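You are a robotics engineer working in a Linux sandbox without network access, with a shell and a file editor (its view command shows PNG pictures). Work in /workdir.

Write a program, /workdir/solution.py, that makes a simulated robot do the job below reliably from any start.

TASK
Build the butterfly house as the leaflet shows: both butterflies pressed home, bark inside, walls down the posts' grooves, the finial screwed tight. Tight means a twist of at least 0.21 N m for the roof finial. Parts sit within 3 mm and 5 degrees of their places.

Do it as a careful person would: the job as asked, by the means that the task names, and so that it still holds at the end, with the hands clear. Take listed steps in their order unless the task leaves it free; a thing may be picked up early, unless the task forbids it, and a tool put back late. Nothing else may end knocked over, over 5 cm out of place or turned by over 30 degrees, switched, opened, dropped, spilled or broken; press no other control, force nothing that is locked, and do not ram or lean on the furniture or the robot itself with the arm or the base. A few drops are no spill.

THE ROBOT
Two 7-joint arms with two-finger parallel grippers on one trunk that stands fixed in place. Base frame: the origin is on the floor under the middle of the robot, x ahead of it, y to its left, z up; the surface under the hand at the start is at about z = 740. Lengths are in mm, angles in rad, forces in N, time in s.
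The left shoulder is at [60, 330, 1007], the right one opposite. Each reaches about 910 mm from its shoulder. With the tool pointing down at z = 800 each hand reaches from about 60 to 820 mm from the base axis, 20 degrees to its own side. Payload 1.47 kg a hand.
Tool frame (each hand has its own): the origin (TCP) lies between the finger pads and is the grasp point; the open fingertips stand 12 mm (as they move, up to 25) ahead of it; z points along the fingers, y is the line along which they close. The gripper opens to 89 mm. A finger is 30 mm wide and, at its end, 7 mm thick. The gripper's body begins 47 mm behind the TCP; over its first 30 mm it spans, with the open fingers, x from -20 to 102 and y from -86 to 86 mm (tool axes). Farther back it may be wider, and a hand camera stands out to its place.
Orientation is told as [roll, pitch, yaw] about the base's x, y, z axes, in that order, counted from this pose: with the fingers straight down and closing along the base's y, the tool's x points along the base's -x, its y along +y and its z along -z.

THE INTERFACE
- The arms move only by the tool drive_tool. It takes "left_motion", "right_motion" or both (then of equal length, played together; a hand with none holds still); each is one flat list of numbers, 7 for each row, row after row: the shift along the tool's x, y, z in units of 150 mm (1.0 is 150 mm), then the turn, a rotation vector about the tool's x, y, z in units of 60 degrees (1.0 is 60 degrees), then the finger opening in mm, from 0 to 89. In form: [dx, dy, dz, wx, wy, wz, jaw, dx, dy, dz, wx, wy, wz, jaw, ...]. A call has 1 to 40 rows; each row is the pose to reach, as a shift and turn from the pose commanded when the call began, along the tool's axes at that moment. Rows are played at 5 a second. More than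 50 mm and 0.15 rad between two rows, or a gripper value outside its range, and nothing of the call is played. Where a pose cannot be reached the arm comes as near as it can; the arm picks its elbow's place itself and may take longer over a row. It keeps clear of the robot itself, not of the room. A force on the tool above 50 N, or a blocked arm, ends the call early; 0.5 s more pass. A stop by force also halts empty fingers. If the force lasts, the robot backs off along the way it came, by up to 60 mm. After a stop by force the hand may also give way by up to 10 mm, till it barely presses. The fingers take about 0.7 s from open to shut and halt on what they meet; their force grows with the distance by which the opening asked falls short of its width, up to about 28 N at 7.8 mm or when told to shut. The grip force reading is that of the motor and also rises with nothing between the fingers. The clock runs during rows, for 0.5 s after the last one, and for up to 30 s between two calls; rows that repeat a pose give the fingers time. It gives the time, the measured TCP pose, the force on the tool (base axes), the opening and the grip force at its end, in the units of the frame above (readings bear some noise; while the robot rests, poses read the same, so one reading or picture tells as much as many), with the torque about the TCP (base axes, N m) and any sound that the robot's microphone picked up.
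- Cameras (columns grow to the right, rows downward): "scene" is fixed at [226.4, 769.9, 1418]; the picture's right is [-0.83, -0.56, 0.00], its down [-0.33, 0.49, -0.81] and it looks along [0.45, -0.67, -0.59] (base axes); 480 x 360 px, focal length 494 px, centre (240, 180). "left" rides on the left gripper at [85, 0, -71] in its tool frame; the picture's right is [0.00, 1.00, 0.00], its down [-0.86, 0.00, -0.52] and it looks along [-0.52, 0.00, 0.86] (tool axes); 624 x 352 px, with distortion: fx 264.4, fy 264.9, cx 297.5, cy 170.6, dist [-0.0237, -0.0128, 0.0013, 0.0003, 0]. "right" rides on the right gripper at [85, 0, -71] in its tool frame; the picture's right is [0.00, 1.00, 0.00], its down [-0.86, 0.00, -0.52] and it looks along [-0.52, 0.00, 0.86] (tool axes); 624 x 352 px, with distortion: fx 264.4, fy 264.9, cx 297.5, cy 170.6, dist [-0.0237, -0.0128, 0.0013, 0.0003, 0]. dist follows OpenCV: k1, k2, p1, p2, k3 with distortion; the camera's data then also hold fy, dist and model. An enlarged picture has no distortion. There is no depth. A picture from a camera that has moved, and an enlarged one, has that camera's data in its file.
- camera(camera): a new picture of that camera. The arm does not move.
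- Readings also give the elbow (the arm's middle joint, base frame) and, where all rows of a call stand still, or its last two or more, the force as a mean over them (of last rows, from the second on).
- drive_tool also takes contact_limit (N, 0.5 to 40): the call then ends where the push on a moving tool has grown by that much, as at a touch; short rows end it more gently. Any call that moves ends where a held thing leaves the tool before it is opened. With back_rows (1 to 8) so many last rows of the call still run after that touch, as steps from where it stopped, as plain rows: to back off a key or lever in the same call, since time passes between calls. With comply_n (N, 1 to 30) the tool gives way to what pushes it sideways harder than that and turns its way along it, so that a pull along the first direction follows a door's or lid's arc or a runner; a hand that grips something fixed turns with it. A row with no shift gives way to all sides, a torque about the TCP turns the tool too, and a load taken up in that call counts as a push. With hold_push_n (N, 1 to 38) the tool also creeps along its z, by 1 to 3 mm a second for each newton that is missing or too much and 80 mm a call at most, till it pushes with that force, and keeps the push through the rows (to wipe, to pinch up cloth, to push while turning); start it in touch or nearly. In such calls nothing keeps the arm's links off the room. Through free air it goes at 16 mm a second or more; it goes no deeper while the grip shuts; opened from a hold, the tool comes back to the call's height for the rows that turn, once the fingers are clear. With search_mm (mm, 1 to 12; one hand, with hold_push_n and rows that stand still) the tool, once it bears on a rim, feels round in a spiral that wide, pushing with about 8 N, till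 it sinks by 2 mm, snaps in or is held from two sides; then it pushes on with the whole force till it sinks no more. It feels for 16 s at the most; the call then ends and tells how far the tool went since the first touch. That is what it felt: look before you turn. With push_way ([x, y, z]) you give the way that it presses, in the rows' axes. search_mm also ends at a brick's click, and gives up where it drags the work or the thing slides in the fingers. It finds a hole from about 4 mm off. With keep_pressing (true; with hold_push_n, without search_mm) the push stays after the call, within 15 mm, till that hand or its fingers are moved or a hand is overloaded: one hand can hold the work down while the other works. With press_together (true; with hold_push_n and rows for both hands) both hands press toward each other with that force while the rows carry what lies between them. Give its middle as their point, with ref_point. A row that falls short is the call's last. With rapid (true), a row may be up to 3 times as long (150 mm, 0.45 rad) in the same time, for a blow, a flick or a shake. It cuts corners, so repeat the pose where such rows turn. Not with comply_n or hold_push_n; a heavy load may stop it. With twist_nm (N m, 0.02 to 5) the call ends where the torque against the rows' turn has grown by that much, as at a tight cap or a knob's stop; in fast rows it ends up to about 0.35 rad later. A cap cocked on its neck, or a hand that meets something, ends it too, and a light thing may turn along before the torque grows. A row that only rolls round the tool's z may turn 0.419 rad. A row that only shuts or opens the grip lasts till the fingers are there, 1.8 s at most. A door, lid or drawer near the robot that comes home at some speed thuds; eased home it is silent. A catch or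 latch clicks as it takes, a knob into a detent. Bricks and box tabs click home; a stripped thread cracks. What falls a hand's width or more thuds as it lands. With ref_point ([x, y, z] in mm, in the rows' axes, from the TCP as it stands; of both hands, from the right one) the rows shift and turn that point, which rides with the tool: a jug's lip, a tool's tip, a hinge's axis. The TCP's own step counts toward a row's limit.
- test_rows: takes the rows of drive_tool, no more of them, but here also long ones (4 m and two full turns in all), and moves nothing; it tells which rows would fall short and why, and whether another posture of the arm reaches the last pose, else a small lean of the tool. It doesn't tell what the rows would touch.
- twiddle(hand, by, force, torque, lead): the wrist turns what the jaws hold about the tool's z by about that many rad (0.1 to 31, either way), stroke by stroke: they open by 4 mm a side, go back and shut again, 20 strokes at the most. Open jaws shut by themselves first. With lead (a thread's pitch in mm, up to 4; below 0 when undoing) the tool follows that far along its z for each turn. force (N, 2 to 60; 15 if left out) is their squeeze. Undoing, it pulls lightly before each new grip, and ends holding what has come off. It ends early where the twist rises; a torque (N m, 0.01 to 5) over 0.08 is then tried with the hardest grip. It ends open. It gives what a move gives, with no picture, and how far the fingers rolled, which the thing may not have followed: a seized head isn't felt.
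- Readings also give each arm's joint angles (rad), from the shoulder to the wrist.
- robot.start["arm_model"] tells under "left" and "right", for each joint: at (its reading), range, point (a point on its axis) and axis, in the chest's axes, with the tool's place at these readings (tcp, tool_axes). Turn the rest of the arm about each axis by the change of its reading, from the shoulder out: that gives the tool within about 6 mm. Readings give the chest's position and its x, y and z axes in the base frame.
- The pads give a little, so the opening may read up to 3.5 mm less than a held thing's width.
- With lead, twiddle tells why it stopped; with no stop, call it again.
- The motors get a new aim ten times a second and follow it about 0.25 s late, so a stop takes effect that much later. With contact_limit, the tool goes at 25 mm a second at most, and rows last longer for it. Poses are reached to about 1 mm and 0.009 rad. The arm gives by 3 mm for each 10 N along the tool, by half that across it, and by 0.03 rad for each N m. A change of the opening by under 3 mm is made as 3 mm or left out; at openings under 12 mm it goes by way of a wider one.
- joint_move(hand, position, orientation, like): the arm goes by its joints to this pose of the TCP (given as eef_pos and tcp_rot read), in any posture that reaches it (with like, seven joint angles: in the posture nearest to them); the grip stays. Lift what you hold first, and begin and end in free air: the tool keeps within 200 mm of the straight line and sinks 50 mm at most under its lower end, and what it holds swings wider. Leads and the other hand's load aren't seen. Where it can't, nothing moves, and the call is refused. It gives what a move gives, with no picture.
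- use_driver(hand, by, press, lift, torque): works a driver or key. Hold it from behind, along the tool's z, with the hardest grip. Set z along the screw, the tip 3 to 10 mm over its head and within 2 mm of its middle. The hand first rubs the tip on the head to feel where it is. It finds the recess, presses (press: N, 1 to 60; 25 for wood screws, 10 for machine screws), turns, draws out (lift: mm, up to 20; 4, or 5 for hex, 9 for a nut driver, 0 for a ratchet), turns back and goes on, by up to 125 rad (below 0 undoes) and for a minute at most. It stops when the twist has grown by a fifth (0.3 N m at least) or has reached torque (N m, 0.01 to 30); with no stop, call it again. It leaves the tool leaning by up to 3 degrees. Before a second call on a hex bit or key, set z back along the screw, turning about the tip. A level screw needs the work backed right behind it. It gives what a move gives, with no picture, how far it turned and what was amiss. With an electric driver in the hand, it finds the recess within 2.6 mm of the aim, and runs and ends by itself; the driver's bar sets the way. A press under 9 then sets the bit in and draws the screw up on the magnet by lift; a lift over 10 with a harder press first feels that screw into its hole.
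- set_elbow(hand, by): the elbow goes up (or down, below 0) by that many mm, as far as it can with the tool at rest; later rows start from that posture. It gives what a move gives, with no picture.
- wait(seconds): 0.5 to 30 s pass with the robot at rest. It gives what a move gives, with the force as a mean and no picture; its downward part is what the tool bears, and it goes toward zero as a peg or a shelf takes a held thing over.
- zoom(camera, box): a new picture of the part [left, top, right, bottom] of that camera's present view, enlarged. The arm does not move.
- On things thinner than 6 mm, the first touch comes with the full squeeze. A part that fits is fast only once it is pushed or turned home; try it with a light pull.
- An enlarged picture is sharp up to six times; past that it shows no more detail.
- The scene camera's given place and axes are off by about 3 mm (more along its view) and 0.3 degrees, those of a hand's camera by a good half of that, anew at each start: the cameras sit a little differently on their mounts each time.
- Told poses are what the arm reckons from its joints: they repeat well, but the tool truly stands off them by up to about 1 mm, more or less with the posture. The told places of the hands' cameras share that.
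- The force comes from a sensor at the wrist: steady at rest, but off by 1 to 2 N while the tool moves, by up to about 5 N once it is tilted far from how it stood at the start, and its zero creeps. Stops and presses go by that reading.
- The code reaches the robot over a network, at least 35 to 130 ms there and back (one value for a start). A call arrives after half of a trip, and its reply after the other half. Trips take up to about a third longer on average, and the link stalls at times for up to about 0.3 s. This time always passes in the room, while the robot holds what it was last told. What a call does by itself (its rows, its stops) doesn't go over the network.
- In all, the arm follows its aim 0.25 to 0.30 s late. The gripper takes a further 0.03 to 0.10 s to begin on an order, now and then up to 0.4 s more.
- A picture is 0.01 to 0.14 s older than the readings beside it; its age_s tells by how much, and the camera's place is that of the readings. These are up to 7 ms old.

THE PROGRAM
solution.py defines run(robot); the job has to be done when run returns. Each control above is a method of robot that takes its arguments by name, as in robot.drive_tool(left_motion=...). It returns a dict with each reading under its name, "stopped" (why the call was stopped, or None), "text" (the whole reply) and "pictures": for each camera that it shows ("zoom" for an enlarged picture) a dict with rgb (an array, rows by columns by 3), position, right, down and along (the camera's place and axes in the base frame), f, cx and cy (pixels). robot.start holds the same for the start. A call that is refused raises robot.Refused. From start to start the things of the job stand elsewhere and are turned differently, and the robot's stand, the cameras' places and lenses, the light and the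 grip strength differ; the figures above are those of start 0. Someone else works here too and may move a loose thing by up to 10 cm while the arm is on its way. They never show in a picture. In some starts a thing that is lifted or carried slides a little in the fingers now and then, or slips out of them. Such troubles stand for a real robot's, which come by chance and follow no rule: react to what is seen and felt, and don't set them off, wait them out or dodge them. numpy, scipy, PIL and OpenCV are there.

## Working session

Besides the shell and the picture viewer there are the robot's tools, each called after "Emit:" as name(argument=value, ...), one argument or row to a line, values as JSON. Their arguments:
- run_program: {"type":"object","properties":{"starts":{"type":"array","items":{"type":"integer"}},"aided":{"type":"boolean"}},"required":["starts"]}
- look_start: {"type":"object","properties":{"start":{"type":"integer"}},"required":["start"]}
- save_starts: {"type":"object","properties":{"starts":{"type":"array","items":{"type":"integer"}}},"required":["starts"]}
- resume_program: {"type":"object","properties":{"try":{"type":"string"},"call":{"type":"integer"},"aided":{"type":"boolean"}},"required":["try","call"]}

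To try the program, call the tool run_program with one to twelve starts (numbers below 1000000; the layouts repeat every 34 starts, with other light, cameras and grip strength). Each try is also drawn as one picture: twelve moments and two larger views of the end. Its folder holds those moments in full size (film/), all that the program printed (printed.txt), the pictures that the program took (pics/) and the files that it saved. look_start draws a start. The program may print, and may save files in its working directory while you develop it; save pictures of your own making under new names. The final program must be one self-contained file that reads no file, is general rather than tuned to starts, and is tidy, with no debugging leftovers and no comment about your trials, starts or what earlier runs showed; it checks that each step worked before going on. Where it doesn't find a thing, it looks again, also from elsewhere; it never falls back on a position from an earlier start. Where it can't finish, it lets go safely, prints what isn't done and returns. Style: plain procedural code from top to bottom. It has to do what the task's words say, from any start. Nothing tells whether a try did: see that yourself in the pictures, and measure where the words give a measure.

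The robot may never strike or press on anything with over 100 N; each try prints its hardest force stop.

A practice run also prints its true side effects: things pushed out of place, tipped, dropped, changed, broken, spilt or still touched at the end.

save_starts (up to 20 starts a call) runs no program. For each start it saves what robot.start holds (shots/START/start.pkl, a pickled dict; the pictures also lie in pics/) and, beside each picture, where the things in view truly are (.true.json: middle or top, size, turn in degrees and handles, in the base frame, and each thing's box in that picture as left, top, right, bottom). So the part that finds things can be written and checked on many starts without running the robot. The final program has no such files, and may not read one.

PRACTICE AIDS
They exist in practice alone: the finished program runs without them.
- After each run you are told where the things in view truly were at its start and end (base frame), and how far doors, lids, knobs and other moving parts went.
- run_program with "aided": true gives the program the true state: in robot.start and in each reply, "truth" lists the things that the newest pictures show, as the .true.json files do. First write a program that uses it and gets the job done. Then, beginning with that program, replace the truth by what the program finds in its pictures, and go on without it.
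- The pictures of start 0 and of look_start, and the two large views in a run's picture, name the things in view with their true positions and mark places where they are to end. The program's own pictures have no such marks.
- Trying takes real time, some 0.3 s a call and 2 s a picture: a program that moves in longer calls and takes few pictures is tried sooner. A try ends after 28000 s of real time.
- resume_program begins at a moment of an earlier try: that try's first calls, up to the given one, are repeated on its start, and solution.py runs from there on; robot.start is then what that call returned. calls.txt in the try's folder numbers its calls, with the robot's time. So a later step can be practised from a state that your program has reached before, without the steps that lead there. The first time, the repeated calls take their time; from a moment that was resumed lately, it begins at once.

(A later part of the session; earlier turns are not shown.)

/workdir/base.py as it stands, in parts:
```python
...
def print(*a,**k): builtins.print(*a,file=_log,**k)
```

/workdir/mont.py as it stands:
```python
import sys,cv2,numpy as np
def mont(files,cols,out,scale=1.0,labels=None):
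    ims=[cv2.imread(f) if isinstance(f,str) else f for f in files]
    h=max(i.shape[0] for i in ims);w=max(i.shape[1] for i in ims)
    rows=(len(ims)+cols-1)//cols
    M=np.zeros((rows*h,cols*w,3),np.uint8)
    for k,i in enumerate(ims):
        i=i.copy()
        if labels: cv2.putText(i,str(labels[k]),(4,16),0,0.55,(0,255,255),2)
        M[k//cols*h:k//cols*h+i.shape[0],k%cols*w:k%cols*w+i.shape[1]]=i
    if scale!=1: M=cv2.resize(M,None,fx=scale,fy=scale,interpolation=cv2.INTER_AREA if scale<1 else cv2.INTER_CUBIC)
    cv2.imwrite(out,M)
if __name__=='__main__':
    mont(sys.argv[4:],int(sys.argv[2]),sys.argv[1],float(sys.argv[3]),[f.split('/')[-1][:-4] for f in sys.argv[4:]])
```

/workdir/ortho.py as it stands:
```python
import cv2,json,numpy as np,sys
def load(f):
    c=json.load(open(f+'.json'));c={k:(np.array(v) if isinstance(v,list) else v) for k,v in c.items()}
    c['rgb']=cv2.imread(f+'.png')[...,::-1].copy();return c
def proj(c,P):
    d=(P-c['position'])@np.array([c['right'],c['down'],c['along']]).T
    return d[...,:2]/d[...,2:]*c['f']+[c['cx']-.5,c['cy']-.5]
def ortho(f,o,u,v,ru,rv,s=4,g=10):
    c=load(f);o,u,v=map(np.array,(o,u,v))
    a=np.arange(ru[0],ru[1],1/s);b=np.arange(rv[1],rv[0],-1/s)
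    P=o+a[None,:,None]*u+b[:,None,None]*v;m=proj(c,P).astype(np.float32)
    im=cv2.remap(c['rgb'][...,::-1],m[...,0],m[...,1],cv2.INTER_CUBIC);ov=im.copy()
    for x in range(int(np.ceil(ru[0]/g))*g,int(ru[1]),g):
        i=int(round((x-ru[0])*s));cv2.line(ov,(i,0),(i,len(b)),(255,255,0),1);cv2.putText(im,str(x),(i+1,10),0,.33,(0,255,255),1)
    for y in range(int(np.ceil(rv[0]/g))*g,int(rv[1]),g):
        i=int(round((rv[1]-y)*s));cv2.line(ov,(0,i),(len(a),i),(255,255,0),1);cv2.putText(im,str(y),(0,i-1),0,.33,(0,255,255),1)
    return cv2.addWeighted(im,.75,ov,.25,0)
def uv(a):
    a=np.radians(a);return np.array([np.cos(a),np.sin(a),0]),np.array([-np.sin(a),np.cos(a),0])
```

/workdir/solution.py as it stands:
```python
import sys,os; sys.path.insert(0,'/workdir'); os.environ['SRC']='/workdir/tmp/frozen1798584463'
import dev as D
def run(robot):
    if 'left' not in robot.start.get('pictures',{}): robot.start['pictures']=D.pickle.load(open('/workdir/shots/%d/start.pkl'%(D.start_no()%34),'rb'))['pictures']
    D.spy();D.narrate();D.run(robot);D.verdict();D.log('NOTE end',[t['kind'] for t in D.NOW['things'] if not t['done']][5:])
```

```bash
cd /workdir && cat dev.py | head -230; ls runs/025_start17/pics | sed -n '1,5p'; ls runs/025_start17/pics | grep -E '^(68|69|70|71|72)' | grep png | tr '\n' ' '
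```

```text
import sys,os,json,time
sys.path.insert(0,'/workdir')
import glob as _g
for _f in sorted(_g.glob(os.environ.get('SRC','/workdir/src')+'/*.py')): exec(compile(open(_f).read(),_f,'exec'))
from ortho import load as load_pic
from mont import mont
np.set_printoptions(precision=2,suppress=True,linewidth=170)
def V(f,corr=(0,0,0)):
    c=load_pic(f);return make_view(c,tuple(np.round(c['position']/3)),corr)
def draw(view,items,blockers=[],scale=1,im=None):
    im=cv2.resize(view['rgb'][...,::-1],None,fx=scale,fy=scale,interpolation=cv2.INTER_CUBIC) if im is None else im
    for model,T in items:
        p,px,n,l=visible_edges(model,T,view,blockers+view['blockers'],most=900)
        if not len(p): continue
        w,s=edge_peaks(view,px,n,7);ok=(s*np.exp(-.5*(w/1.2)**2)).max(1)>.3
        for q,o in zip(px,ok): cv2.circle(im,tuple(np.rint(((q+.5)*scale-.5)*8).astype(int)),5,(0,255,0) if o else (255,0,255),-1,cv2.LINE_AA,3)
    return im
def ypr(T):
    return np.r_[T[:3,3],Rotation.from_matrix(T[:3,:3]).as_euler('ZYX')/DEG]
import pickle
SURV=[0,4,5,6,9,17,22,27,32]
def survey_data(s):
    vs,tr=pickle.load(open(f'/workdir/runs/011_start{s}/views.pkl','rb'))
    for v in vs:
        v['smooth']=cv2.GaussianBlur(v['rgb'].astype(np.float32),(0,0),0.7);v['blockers']=[(gripper_solids(round(v['gap']))[:-3],v['tool'],1.5)]
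    return vs,tr
def remount(v,corr):
    C=shifted(inv(v['from base']),inv(v['from base'])[:3,:3]@corr);return dict(v,eye=C[:3,3],**{'from base':inv(C)})
KIND={'butterfly house floor':'floor','grooved corner post':'post','plain back wall':'back wall','one-slot side wall':'side wall','three-slot front wall':'front wall','bark strip':'bark','butterfly house roof':'roof','copper nectar cup':'cup','roof finial':'finial','orange stem butterfly':'orange butterfly','blue stem butterfly':'blue butterfly'}
def true_pose(t):
    k=KIND[t['name']];c=np.array(t['centre'])
    mid={'floor':(0,-33,122),'post':(0,0,80.5),'bark':(0,0,62.5),'roof':(0,0,34.5),'cup':(0,0,14),'finial':(0,0,20)}.get(k,(0,0,74.5) if 'wall' in k else (0,2,29.5))
    R=rot(Z*(t['yaw']+(90 if k=='bark' else 0))*DEG)
    if 'butterfly' in k or t['tilt']>30: R=R@rot(X*t['tilt']*DEG)
    T=pose(c,R)@pose(-np.array(mid))
    if k in('floor','roof','cup') and t['tilt']==0 and abs(T[2,3]-740)<1.1: T[2,3]=740
    return k,T
@functools.cache
def tiles_of(s):
    vs,tr=survey_data(s);o={}
    for h in HANDS:
        c=mount_error([v for v in vs if v['hand']==h and v['tag']=='cal'][0])
        o[h]=[remount(v,c) for v in vs if v['hand']==h and v['tag'] in('full','tile','cal')]
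    return o,[true_pose(t) for t in tr]
def ortho_m(views,T,ru,rv,s=3,g=10):
    a=np.arange(ru[0],ru[1],1/s);b=np.arange(rv[1],rv[0],-1/s)
    P=at(T,np.stack(np.broadcast_arrays(a[None],b[:,None],0.),-1));im=np.zeros(P.shape[:2]+(3,),np.uint8)
    for v in sorted(views,key=lambda v:v['f']):
        px=project(v,P)[0];ok=in_picture(v,px);im[ok]=cv2.remap(v['rgb'][...,::-1],px.astype(np.float32),None,cv2.INTER_CUBIC)[ok]
    ov=im.copy()
    for x in range(int(np.ceil(ru[0]/g))*g,int(ru[1]),g):
        i=int(round((x-ru[0])*s));cv2.line(ov,(i,0),(i,len(b)),(255,255,0),1)
        if x%(2*g)==0: cv2.putText(im,str(x),(i+1,10),0,.33,(0,0,255),1)
    for y in range(int(np.ceil(rv[0]/g))*g,int(rv[1]),g):
        i=int(round((rv[1]-y)*s));cv2.line(ov,(0,i),(len(a),i),(255,255,0),1);cv2.putText(im,str(y),(0,i-1),0,.33,(0,0,255),1)
    return cv2.addWeighted(im,.75,ov,.25,0)
def true_racks(tr):
    W=[T for k,T in tr if 'wall' in k];P=[T for k,T in tr if k=='post'];B=sorted([T for k,T in tr if k=='bark'],key=lambda T:-T[1,3]);o={}
    F=[T for k,T in tr if k=='front wall'][0];Bk=[T for k,T in tr if k=='back wall'][0];d=(Bk-F)[:3,3]
    c=np.mean([T[:3,3] for T in W],0);o['wall rack']=yawed(np.arctan2(d[1],d[0])/DEG-np.arctan2(100,-104)/DEG,(*c[:2],740))
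    P=sorted(P,key=lambda T:T[1,3]);d=(P[-1]-P[0])[:3,3];c=np.mean([T[:3,3] for T in P],0);o['post rack']=yawed(np.arctan2(d[1],d[0])/DEG,(*c[:2],740))
    d=(B[1]-B[0])[:3,3];o['bark rack']=yawed(np.arctan2(d[1],d[0])/DEG,(*B[0][:2,3],740))@pose((91,0,0))
    return o
ALL=("leaflet","floor","wall rack","bark rack","post rack","roof","side wall","side wall","back wall","front wall","post","post","post","post","bark","bark","orange butterfly","blue butterfly","cup","finial")
def versus(thing,tr):
    "distance of the middle and angle to the nearest true pose"
    k=thing['kind'];c=[T for j,T in tr if j==k]
    if not c or thing['pose'] is None: return (0,0)
    m=SHAPES[k]['middle'];T=thing['pose'];U=min(c,key=lambda U:norm(at(U,m)-at(T,m)))
    n={'roof':4,'cup':72,'bark':2,'post rack':2,'wall rack':2}.get(k,2 if 'wall' in k else 1)
    return norm(at(U,m)-at(T,m)),(min(apart(U,T@yawed(360*i/n))[1] for i in range(n)) if k!='finial' else abs(np.arccos(T[2,2])-np.arccos(U[2,2]))/DEG)
def world(tr):
    "things from a truth list"
    NOW['things']=[];tr=[true_pose(t) for t in tr if t['name'] in KIND];R={}
    for k,T in true_racks(tr).items(): R[k]=add_thing(k);R[k]['pose']=T@pose((0,2.5,0)) if k=='wall rack' else T
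    add_thing('leaflet',pose((868,0,740)))
    for k,T in tr:
        t=add_thing(k);seat_in(t,R.get('wall rack' if k in WALLS else k+' rack'),T)
LOGF=[None]
def log(*a):
    if LOGF[0] is None: LOGF[0]=open('log.txt','w')
    print('%6.1f'%NOW['read']['t'],*a,file=LOGF[0],flush=True)
def start_no(): return int(os.path.basename(os.getcwd()).split('start')[1]) if 'start' in os.getcwd() else int(os.environ.get('START',0))
def status(h):
    r=NOW['read'];return f"{h[0]} at {ypr(tool(h))[:3].round(1)} gap {r[h+'_finger_gap']} f {r[h+'_ft_force']} m {r[h+'_moment']}"
STD=('t','text','pictures','truth','stopped','chest position','chest axes')
TRUTH={};COUNT=[0]
def spy(pictures=True):
    "log calls and fits; save overlays"
    g=globals();_order=g['order'];_fit=g['fit_edges']
    def order(control,**a):
        r=_order(control,**a);COUNT[0]+=1
        if r.get('truth'): TRUTH['now']=r['truth']
        if control!='zoom':
            h=a.get('hand') or ('left' if 'left_motion' in a else 'right' if 'right_motion' in a else TRUTH.get('hand','left'));TRUTH['hand']=h
            ex={k:v for k,v in r.items() if k not in STD and not k.startswith(('left_','right_','stopped')) and 'joints allow' not in k}
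            log('#%d'%COUNT[0],control[:5],{k:v for k,v in a.items() if 'motion' not in k and k not in('hand','position','orientation','like','push_way')} or '',status(h),(r.get('stopped') or '').split(':')[-1][:45],ex or '')
        return r
    def fit_edges(model,T0,errors,views,blockers,about=None,searches=1):
        f=_fit(model,T0,errors,views,blockers,about,searches);who=sys._getframe(1);name=who.f_code.co_name
        if name=='<listcomp>' or name=='<genexpr>': who=sys._getframe(2);name=who.f_code.co_name
        if name=='fit_anew': who=sys._getframe(2);name=who.f_code.co_name
        if name in('refit','refit_held','is_gone','side_view','let_go'):
            th=who.f_locals.get('thing') or who.f_locals['base'];k=th['kind'];tr=[true_pose(t) for t in TRUTH.get('now',[]) if KIND.get(t['name'])==k];d=''
            if tr:
                m=SHAPES[k]['middle'];U=min((T for _,T in tr),key=lambda U:norm(at(U,m)-at(f['pose'],m)));d='vs truth %s'%(at(f['pose'],m)-at(U,m)).round(1)
            n=COUNT[0];log('   FIT',name,k,'m%.2f'%f['match'],'len%d'%f['length'],'moved %.1f mm %.1f deg'%apart(T0,f['pose']),ypr(f['pose']).round(1),'err',error_at(f,f['pose'][:3,3]).round(2),d)
            if pictures:
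                os.makedirs('fits',exist_ok=True)
                pickle.dump(dict(kind=k,T0=T0,fit=f,errors=errors,about=about,views=[{a:b for a,b in v.items() if a not in('smooth','shares','blockers')}|dict(bl=[(b[1],len(b[0])) for b in v['blockers']]) for v in views],things=[(t['kind'],t['pose'] if not t['held'] else tool(t['held'])@t['grip'],t is th,t['base'] is th) for t in NOW['things']]),open(f'fits/{n:04d}_{name}_{k.replace(" ","")}.pkl','wb'))
                cv2.imwrite(f'fits/{n:04d}_{name}_{k.replace(" ","")}.jpg',np.vstack([draw(v,[(model,f['pose'])],blockers) for v in views]),[1,85])
        return f
    g['order']=order;g['fit_edges']=fit_edges
def gauge():
    for h in HANDS:
        set_gap(h,89);e=mount_error(take_view(h,(130,200,470,352)));log('mount',h,e)
        if e is not None: NOW['mount'][h]=e

def sheet(run,names,cols=2,out='tmp/a.png',scale=1):
    "names: 'prefix:index' of overlay strips"
    ims=[]
    for n in names:
        n,_,i=n.partition(':');f=sorted(_g.glob(f'/workdir/runs/{run}/fits/*{n}*.jpg'))[0];im=cv2.imread(f);k=im.shape[0]//350
        ims+=[im[350*j:350*j+350] for j in ([int(c) for c in i] if i else range(k)) if j<k]
    ims+=[ims[0]*0]*(-len(ims)%cols)
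    im=np.vstack([np.hstack(ims[i:i+cols]) for i in range(0,len(ims),cols)]);cv2.imwrite('/workdir/'+out,cv2.resize(im,None,fx=scale,fy=scale,interpolation=cv2.INTER_AREA))
def rec(run,name):
    "a saved fit: kind, T0, fit, views, things"
    r=pickle.load(open(sorted(_g.glob(f'/workdir/runs/{run}/fits/*{name}*.pkl'))[0],'rb'))
    for v in r['views']:
        v['smooth']=cv2.GaussianBlur(v['rgb'].astype(np.float32),(0,0),0.7);v['blockers']=[(gripper_solids(round(v['gap']))[:-3],v['tool'],1.5)]+[(gripper_solids(40),T,2.) for T,n in v['bl'][1:2]]
    r['known']=[(SHAPES[k]['solids'],T,1.) for k,T,me,member in r['things'] if T is not None and not me and not member and k!='leaflet'];return r
def shrink(v,point,most=6):
    k=most/(v['f']/norm(point-v['eye']))
    if k>=1: return v
    w,h=int(624*k),int(350*k);k=w/624;rgb=cv2.resize(v['rgb'],None,fx=k,fy=k,interpolation=cv2.INTER_AREA)
    return dict(v,rgb=rgb,smooth=cv2.GaussianBlur(rgb.astype(np.float32),(0,0),0.7),f=v['f']*k,centre=(v['centre']+.5)*k-.5)
def narrate():
    "log the main events"
    g=globals()
    def wrap(name,before=None,after=None):
        f=g[name]
        def w(*a,**k):
            if before: log(*before(*a))
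            try: r=f(*a,**k)
            except Trouble as e:
                if name=='work_on': log('TROUBLE',e)
                raise
            if after: log(*after(r,*a))
            return r
        g[name]=w
    wrap('work_on');wrap('put_down',lambda t:('NOTE put down',t['kind']));wrap('push_home',None,lambda r,t,*a:('PUSHED',t['kind'],round(r,1),NOW['heard']));wrap('note_done',None,None)
    wrap('travel',None,lambda r,h,q:('   travelled, posture off %.2f'%np.abs(reading(h,'joint angles')-q).max(),));wrap('settle_in',None,lambda r,t,T:('NOTE found',t['kind'],ypr(T).round(),t['base'] and t['base']['kind'],'vs truth %.1f mm %.1f deg'%versus(t,[true_pose(x) for x in TRUTH.get('now',[]) if x['name'] in KIND])))
    wrap('take',lambda t,w,x:('MOVE',t['kind'],w['hand'],w['grasp']['lean'],w['grasp']['width'],ypr(t['pose']).round()),lambda r,*a:('took',) if r else('NOTE not taken',))
    wrap('lower',None,lambda r,t,w,T:('LEFT',r,((tool(w['hand'])@t['grip'])-T)[:3,3].round(1),w['place']['base'] and w['place']['base']['kind'],'drop',w['drop']))
    wrap('let_go',None,lambda r,t,b,T:true_seats('') or ('SEAT',ypr(t['seat'] if b else t['pose']).round(1)) if t['pose'] is not None else('NOT SEEN',))
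    wrap('rehearse',None,lambda r,f,T:('NOTE rehearse',ypr(T)[[0,1,3]].round(),r[0],[m[0]['kind'] for m in r[1]]))
    wrap('twist_taken',None,lambda r,h:('TWIDDLE twist %.3f'%r,));wrap('hold_down',lambda h,f:('NOTE hold down',h),lambda r,*a:('NOTE held',))
    wrap('lose',lambda t:('NOTE lost',t['kind']))
    _fw=g['find_way']
    def find_way(*a):
        r=_fw(*a)
        if r is None: pickle.dump(a,open(f'noway{start_no()}_{COUNT[0]}.pkl','wb'));log('NOTE no way',a[0],ypr(forward(a[0],a[1])[7]).round(),ypr(forward(a[0],a[2])[7]).round())
        return r
    g['find_way']=find_way
def built(start,P,upto=7):
    "the world of a layout with the house built on a floor at P"
    from truths import truth
    world(truth(start%34));fl=things_of('floor')[0];fl['pose']=P;NOW['site']=P
    for step in STEPS[:upto]:
        for x in step:
            t=[t for t in things_of(x[0]) if not t['done']][0];set_pose(t,P@x[1]);note_done(t,x,fl)
    return fl
SEEN={}
def true_seats(tag):
    "log how far the parts in the house truly are from their seats"
    tr=[(t,*true_pose(t)) for t in TRUTH.get('now',[]) if t['name'] in KIND];F=[T for t,k,T in tr if k=='floor']
    if not F: return
    o=[]
    for i,(k,S,_) in enumerate(x for step in STEPS for x in step):
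        m=(0,0,36) if k in BUTTERFLIES else SHAPES[k]['middle']
        c=[(at(inv(F[0]),t['centre'])-at(S,(0,2,29.5) if k in BUTTERFLIES else m),t['tilt']) for t,j,T in tr if j==k]
        if c:
            d,tilt=min(c,key=lambda c:norm(c[0]))
            if norm(d)<25: SEEN[i]=(k,d.round(1).tolist(),tilt,round(NOW['read']['t']))
            if 2.2<norm(d)<25 or norm(d)<25 and tilt>2: o.append(SEEN[i][:3])
    if o: log('TRUE',tag,o)
def verdict():
    for c in ('scene','left','right'): order('camera',camera=c);true_seats('end')
    log('VERDICT seen',len(SEEN),'of 15; off:',[v for v in SEEN.values() if norm(np.array(v[1]))>2.2 or v[2]>2])
000_left.json
000_left.png
000_right.json
000_right.png
000_scene.json
681_zoom.png 682_zoom.png 683_zoom.png 684_zoom.png 700_zoom.png 701_zoom.png 702_zoom.png 705_zoom.png 710_zoom.png 714_zoom.png 715_zoom.png 716_zoom.png 724_zoom.png 727_zoom.png 
```

```bash
cd /workdir && grep -n -E "^ *(71[0-9]|72[0-9]|73[0-5])[ .:]" runs/025_start17/calls.txt | cut -c1-170; ls runs/025_start17/pics | wc -l; cat mont.py; cat make.py; cat mock.py; cat smoke.py
```

```text
710:710 818.0 s zoom
711:711 818.1 s zoom
712:712 818.1 s zoom
713:713 818.3 s zoom
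714:714 818.4 s zoom
715:715 818.5 s zoom
716:716 819.4 s zoom
717:717 819.4 s zoom
718:718 819.5 s zoom
719:719 819.5 s zoom
720:720 825.6 s joint_move
721:721 827.5 s joint_move
722:722 828.5 s wait
723:723 828.5 s zoom
724:724 828.6 s zoom
725:725 829.5 s zoom
726:726 829.5 s zoom
727:727 829.5 s zoom
728:728 829.6 s zoom
729:729 836.7 s joint_move
730:730 837.9 s drive_tool
731:731 841.2 s joint_move
732:732 844.4 s drive_tool
733:733 845.3 s joint_move
734:734 846.4 s wait
735:735 846.4 s zoom
1264
import sys,cv2,numpy as np
def mont(files,cols,out,scale=1.0,labels=None):
    ims=[cv2.imread(f) if isinstance(f,str) else f for f in files]
    h=max(i.shape[0] for i in ims);w=max(i.shape[1] for i in ims)
    rows=(len(ims)+cols-1)//cols
    M=np.zeros((rows*h,cols*w,3),np.uint8)
    for k,i in enumerate(ims):
        i=i.copy()
        if labels: cv2.putText(i,str(labels[k]),(4,16),0,0.55,(0,255,255),2)
        M[k//cols*h:k//cols*h+i.shape[0],k%cols*w:k%cols*w+i.shape[1]]=i
    if scale!=1: M=cv2.resize(M,None,fx=scale,fy=scale,interpolation=cv2.INTER_AREA if scale<1 else cv2.INTER_CUBIC)
    cv2.imwrite(out,M)
if __name__=='__main__':
    mont(sys.argv[4:],int(sys.argv[2]),sys.argv[1],float(sys.argv[3]),[f.split('/')[-1][:-4] for f in sys.argv[4:]])
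"make.py: the final file. make.py dev: the same with logging (a frozen copy of src)"
import sys,glob,shutil,os,time
if len(sys.argv)>1:
    d='/workdir/tmp/frozen%d'%time.time();shutil.copytree('/workdir/src',d)
    open('/workdir/solution.py','w').write("""import sys,os; sys.path.insert(0,'/workdir'); os.environ['SRC']='%s'
import dev as D
def run(robot):
    if 'left' not in robot.start.get('pictures',{}): robot.start['pictures']=D.pickle.load(open('/workdir/shots/%%d/start.pkl'%%(D.start_no()%%34),'rb'))['pictures']
    D.spy();D.narrate();D.run(robot);D.verdict();D.log('NOTE end',[t['kind'] for t in D.NOW['things'] if not t['done']][5:])
"""%d)
else: open('/workdir/solution.py','w').write(''.join(open(f).read() for f in sorted(glob.glob('/workdir/src/*.py'))))
"kinematic stand-in for smoke tests"
import pickle,sys,runpy,os
import dev as D
import numpy as np
from scipy.spatial.transform import Rotation
class Robot:
    class Refused(Exception): pass
    def __init__(s,n=0):
        s.start=pickle.load(open(f'/workdir/shots/{n}/start.pkl','rb'));s.r=dict(s.start);s.q={h:np.array(s.start[h+'_joint angles']) for h in D.HANDS}
    def out(s,**k):
        for h in D.HANDS:
            T=D.forward(h,s.q[h])[7];s.r[h+'_eef_pos']=T[:3,3].tolist();s.r[h+'_tcp_rot']=Rotation.from_matrix(T[:3,:3]@D.DOWN).as_euler('xyz').tolist();s.r[h+'_joint angles']=s.q[h].tolist()
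        return dict(s.r,**k)
    def joint_move(s,hand,position,orientation,like):
        s.r['t']+=.7+np.abs(s.q[hand]-like).max();s.q[hand]=np.array(like);return s.out()
    def twiddle(s,**k): return s.out(stopped='tight',text='')
    def wait(s,seconds):
        s.r['t']+=seconds;return s.out()
    def drive_tool(s,**k):
        for h in D.HANDS:
            if h+'_motion' in k:
                rows=np.reshape(k[h+'_motion'],(-1,7));T0=D.forward(h,s.q[h])[7];assert len(rows)<=40
                for r in rows:
                    s.q[h]=D.follow(h,s.q[h][None],T0@D.pose(r[:3]*150,D.rot(r[3:6]*60*D.DEG)))[0];s.r[h+'_finger_gap']=r[6] or D.NOW.get('w',0);s.r['t']+=.2
                assert np.isfinite(s.q[h]).all()
        return s.out(**(dict(heard='snap') if sys._getframe(3).f_code.co_name=='glide' and sys._getframe(4).f_code.co_name=='push_home' or sys._getframe(4).f_code.co_name=='glide' and sys._getframe(5).f_code.co_name=='push_home' else {}))
    def zoom(s,camera,box):
        T=D.forward(camera,s.q[camera])[7]@D.CAMERA;k=624/(box[2]-box[0])
        return s.out(pictures=dict(zoom=dict(rgb=np.full((350,624,3),128,np.uint8),position=T[:3,3],right=T[:3,0],down=T[:3,1],along=T[:3,2],f=264.4*k,cx=(297.5-box[0])*k,cy=(170.6-box[1])*k)))
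class SurveyRobot(Robot):
    "zooms are made from the saved tiles (first station only)"
    def __init__(s,n):
        super().__init__(n);s.vs=D.survey_data(n)[0];s.zooms=0
        for h in D.HANDS: s.r[h+'_finger_gap']=[v for v in s.vs if v['hand']==h][0]['gap']
    def out(s,**k):
        r=super().out(**k)
        for h in D.HANDS:
            T=[v for v in s.vs if v['hand']==h][0]['tool']
            if D.norm(T[:3,3]-r[h+'_eef_pos'])<4: r[h+'_eef_pos']=T[:3,3].tolist();r[h+'_tcp_rot']=Rotation.from_matrix(T[:3,:3]@D.DOWN).as_euler('xyz').tolist()
        return r
    def zoom(s,camera,box):
        s.zooms+=1;vs=[v for v in s.vs if v['hand']==camera and v['tag']!='park'];C=D.inv(vs[0]['from base'])
        if D.norm(D.forward(camera,s.q[camera])[7][:3,3]-vs[0]['tool'][:3,3])>4: return super().zoom(camera,box)
        if tuple(box)==(130,200,470,352):
            v=vs[-1];return s.out(pictures=dict(zoom=dict(rgb=v['rgb'],position=C[:3,3],right=C[:3,0],down=C[:3,1],along=C[:3,2],f=v['f'],cx=v['centre'][0]+.5,cy=v['centre'][1]+.5)))
        c=(np.reshape(box,(2,2))-(297.5,170.6))/264.4;u=c.copy()
        for _ in range(8): r2=(u**2).sum(1,keepdims=True);u=c/(1-.0237*r2-.0128*r2**2)
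        f=min(624/(u[1,0]-u[0,0]),350/(u[1,1]-u[0,1]));cc=np.array([312,175])-u.mean(0)*f
        xy=(np.stack(np.meshgrid(np.arange(624)+.5,np.arange(350)+.5),-1)-cc)/f;im=np.zeros((350,624,3),np.uint8)
        for v in sorted(vs,key=lambda v:v['f']):
            px=xy*v['f']+v['centre'];ok=D.in_picture(v,px);src=v['rgb'] if v['f']<1.5*f else D.cv2.GaussianBlur(v['rgb'],(0,0),.6*v['f']/f)
            im[ok]=D.cv2.remap(src,px.astype(np.float32),None,D.cv2.INTER_CUBIC)[ok]
        return s.out(pictures=dict(zoom=dict(rgb=im,position=C[:3,3],right=C[:3,0],down=C[:3,1],along=C[:3,2],f=f,cx=cc[0],cy=cc[1])))
if __name__=='__main__':
    os.chdir('/workdir/tmp')
    for n in sys.argv[1:] or [0]: runpy.run_path('/workdir/solution.py')['run'](Robot(int(n)))
"runs the job against the kinematic stand-in with fits that always agree"
import dev,mock,os,sys,runpy,numpy as np,time,pickle
from truths import truth
dev.fit_edges=lambda m,T0,e,v,b,about=None,searches=1: dict(pose=T0,match=.9,errors=e,about=T0[:3,3],length=999)
dev.holds=lambda h,w: dev.NOW['gap'][h]==0
dev.look_for_lost=lambda:True
dev.screw_on=lambda t,f,h:(t.update(done=True),dev.let_go(t,f,h))
def pd(t):
    dev.log('NOTE put down',t['kind']);dev.set_gap(t['held'],89);p=next(dev.table_spots(t,dev.resting(t['kind'],*dev.RESTS.get(t['kind'],[(0,0)])[0]),dev.obstacles(t),1));dev.seat_in(t,None,p['poses'][0])
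dev.put_down=pd
os.chdir('/workdir/tmp');dev.spy(False);dev.narrate()
for n in sys.argv[1:] or ['0']:
    os.environ['START']=n;dev.LOGF[0]=open(f'smoke{n}.txt','w');t=time.time();dev.begin(mock.Robot(int(n)));dev.world(truth(int(n)))
    if os.environ.get('SITED'): dev.NOW['things']=pickle.load(open(f'sited{n}.pkl','rb'));dev.NOW['site']=dev.things_of('floor')[0]['pose']
    dev.build();print(n,'%.0fs'%(time.time()-t),'sim %.0f'%dev.NOW['read']['t'],[t['kind'] for t in dev.NOW['things'] if not t['done'] and t['kind'] not in('leaflet','floor',*dev.SEATS)],flush=True)
```

```bash
cd /workdir && sed -n '686,692p' runs/025_start17/calls.txt; ls runs/025_start17/pics | grep png | sort -n | awk -F_ '$1>=680 && $1<=730' | tr '\n' ' '; cd runs/025_start17/pics; python /workdir/mont.py /workdir/tmp/a.png 2 1 700_zoom.png 701_zoom.png 702_zoom.png 705_zoom.png 710_zoom.png 714_zoom.png
```

```text
686 813.1 s joint_move
687 814.8 s joint_move
688 815.8 s wait
689 815.9 s zoom
690 815.9 s zoom
691 816.0 s zoom
692 816.1 s zoom
681_zoom.png 682_zoom.png 683_zoom.png 684_zoom.png 700_zoom.png 701_zoom.png 702_zoom.png 705_zoom.png 710_zoom.png 714_zoom.png 715_zoom.png 716_zoom.png 724_zoom.png 727_zoom.png 
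```

View /workdir/tmp/a.png

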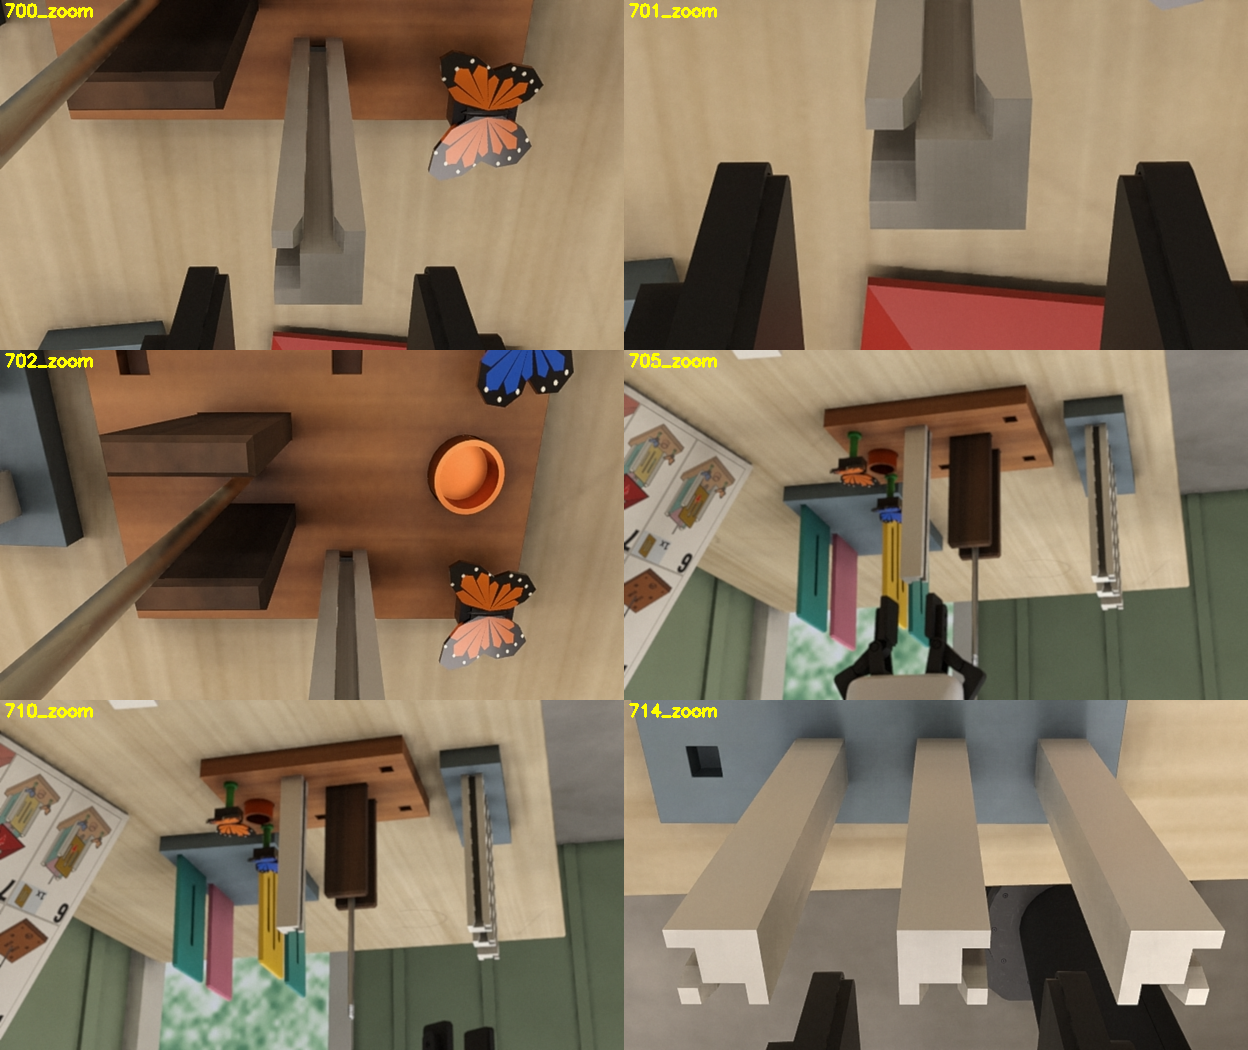

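```bash
cd /workdir/runs/025_start17 && cat pics/700_zoom.json | head -40; grep -c zoom calls.txt; ls pics | grep -c png; python - <<'E'
import re,glob
calls=[l.split() for l in open('calls.txt')]
pics=sorted(int(f.split('/')[1].split('_')[0]) for f in glob.glob('pics/*_zoom.png'))
z=[(int(c[0]),float(c[1])) for c in calls if c[-1]=='zoom']
print(len(pics),len(z))
print([(c,t,p) for (c,t),p in zip(z,pics) if 810<t<832])
E
```

```text
{"position": [637.9, 197.7, 1022.3], "right": [1.0, 0.0001, -0.0054], "down": [0.0029, -0.8559, 0.5171], "along": [-0.0046, -0.5171, -0.8559], "f": 623.9, "cx": 310.7, "cy": 215.9, "age_s": 0.028}626
632
626 626
[(689, 815.9, 738), (690, 815.9, 739), (691, 816.0, 740), (692, 816.1, 741), (693, 816.3, 742), (694, 816.3, 743), (695, 816.4, 744), (696, 816.5, 745), (697, 816.7, 746), (698, 816.8, 747), (699, 816.9, 748), (700, 817.0, 749), (701, 817.1, 750), (702, 817.2, 751), (703, 817.3, 752), (704, 817.4, 753), (705, 817.5, 754), (706, 817.6, 755), (707, 817.7, 756), (708, 817.8, 757), (709, 817.9, 758), (710, 818.0, 759), (711, 818.1, 760), (712, 818.1, 761), (713, 818.3, 762), (714, 818.4, 763), (715, 818.5, 764), (716, 819.4, 765), (717, 819.4, 766), (718, 819.5, 767), (719, 819.5, 768), (723, 828.5, 772), (724, 828.6, 773), (725, 829.5, 774), (726, 829.5, 775), (727, 829.5, 776), (728, 829.6, 777)]
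```

```bash
cd /workdir/runs/025_start17/pics; python /workdir/mont.py /workdir/tmp/a.png 2 1 738_zoom.png 739_zoom.png 762_zoom.png 763_zoom.png 765_zoom.png 766_zoom.png 772_zoom.png 773_zoom.png 774_zoom.png 775_zoom.png
```

```text
(no output)
```

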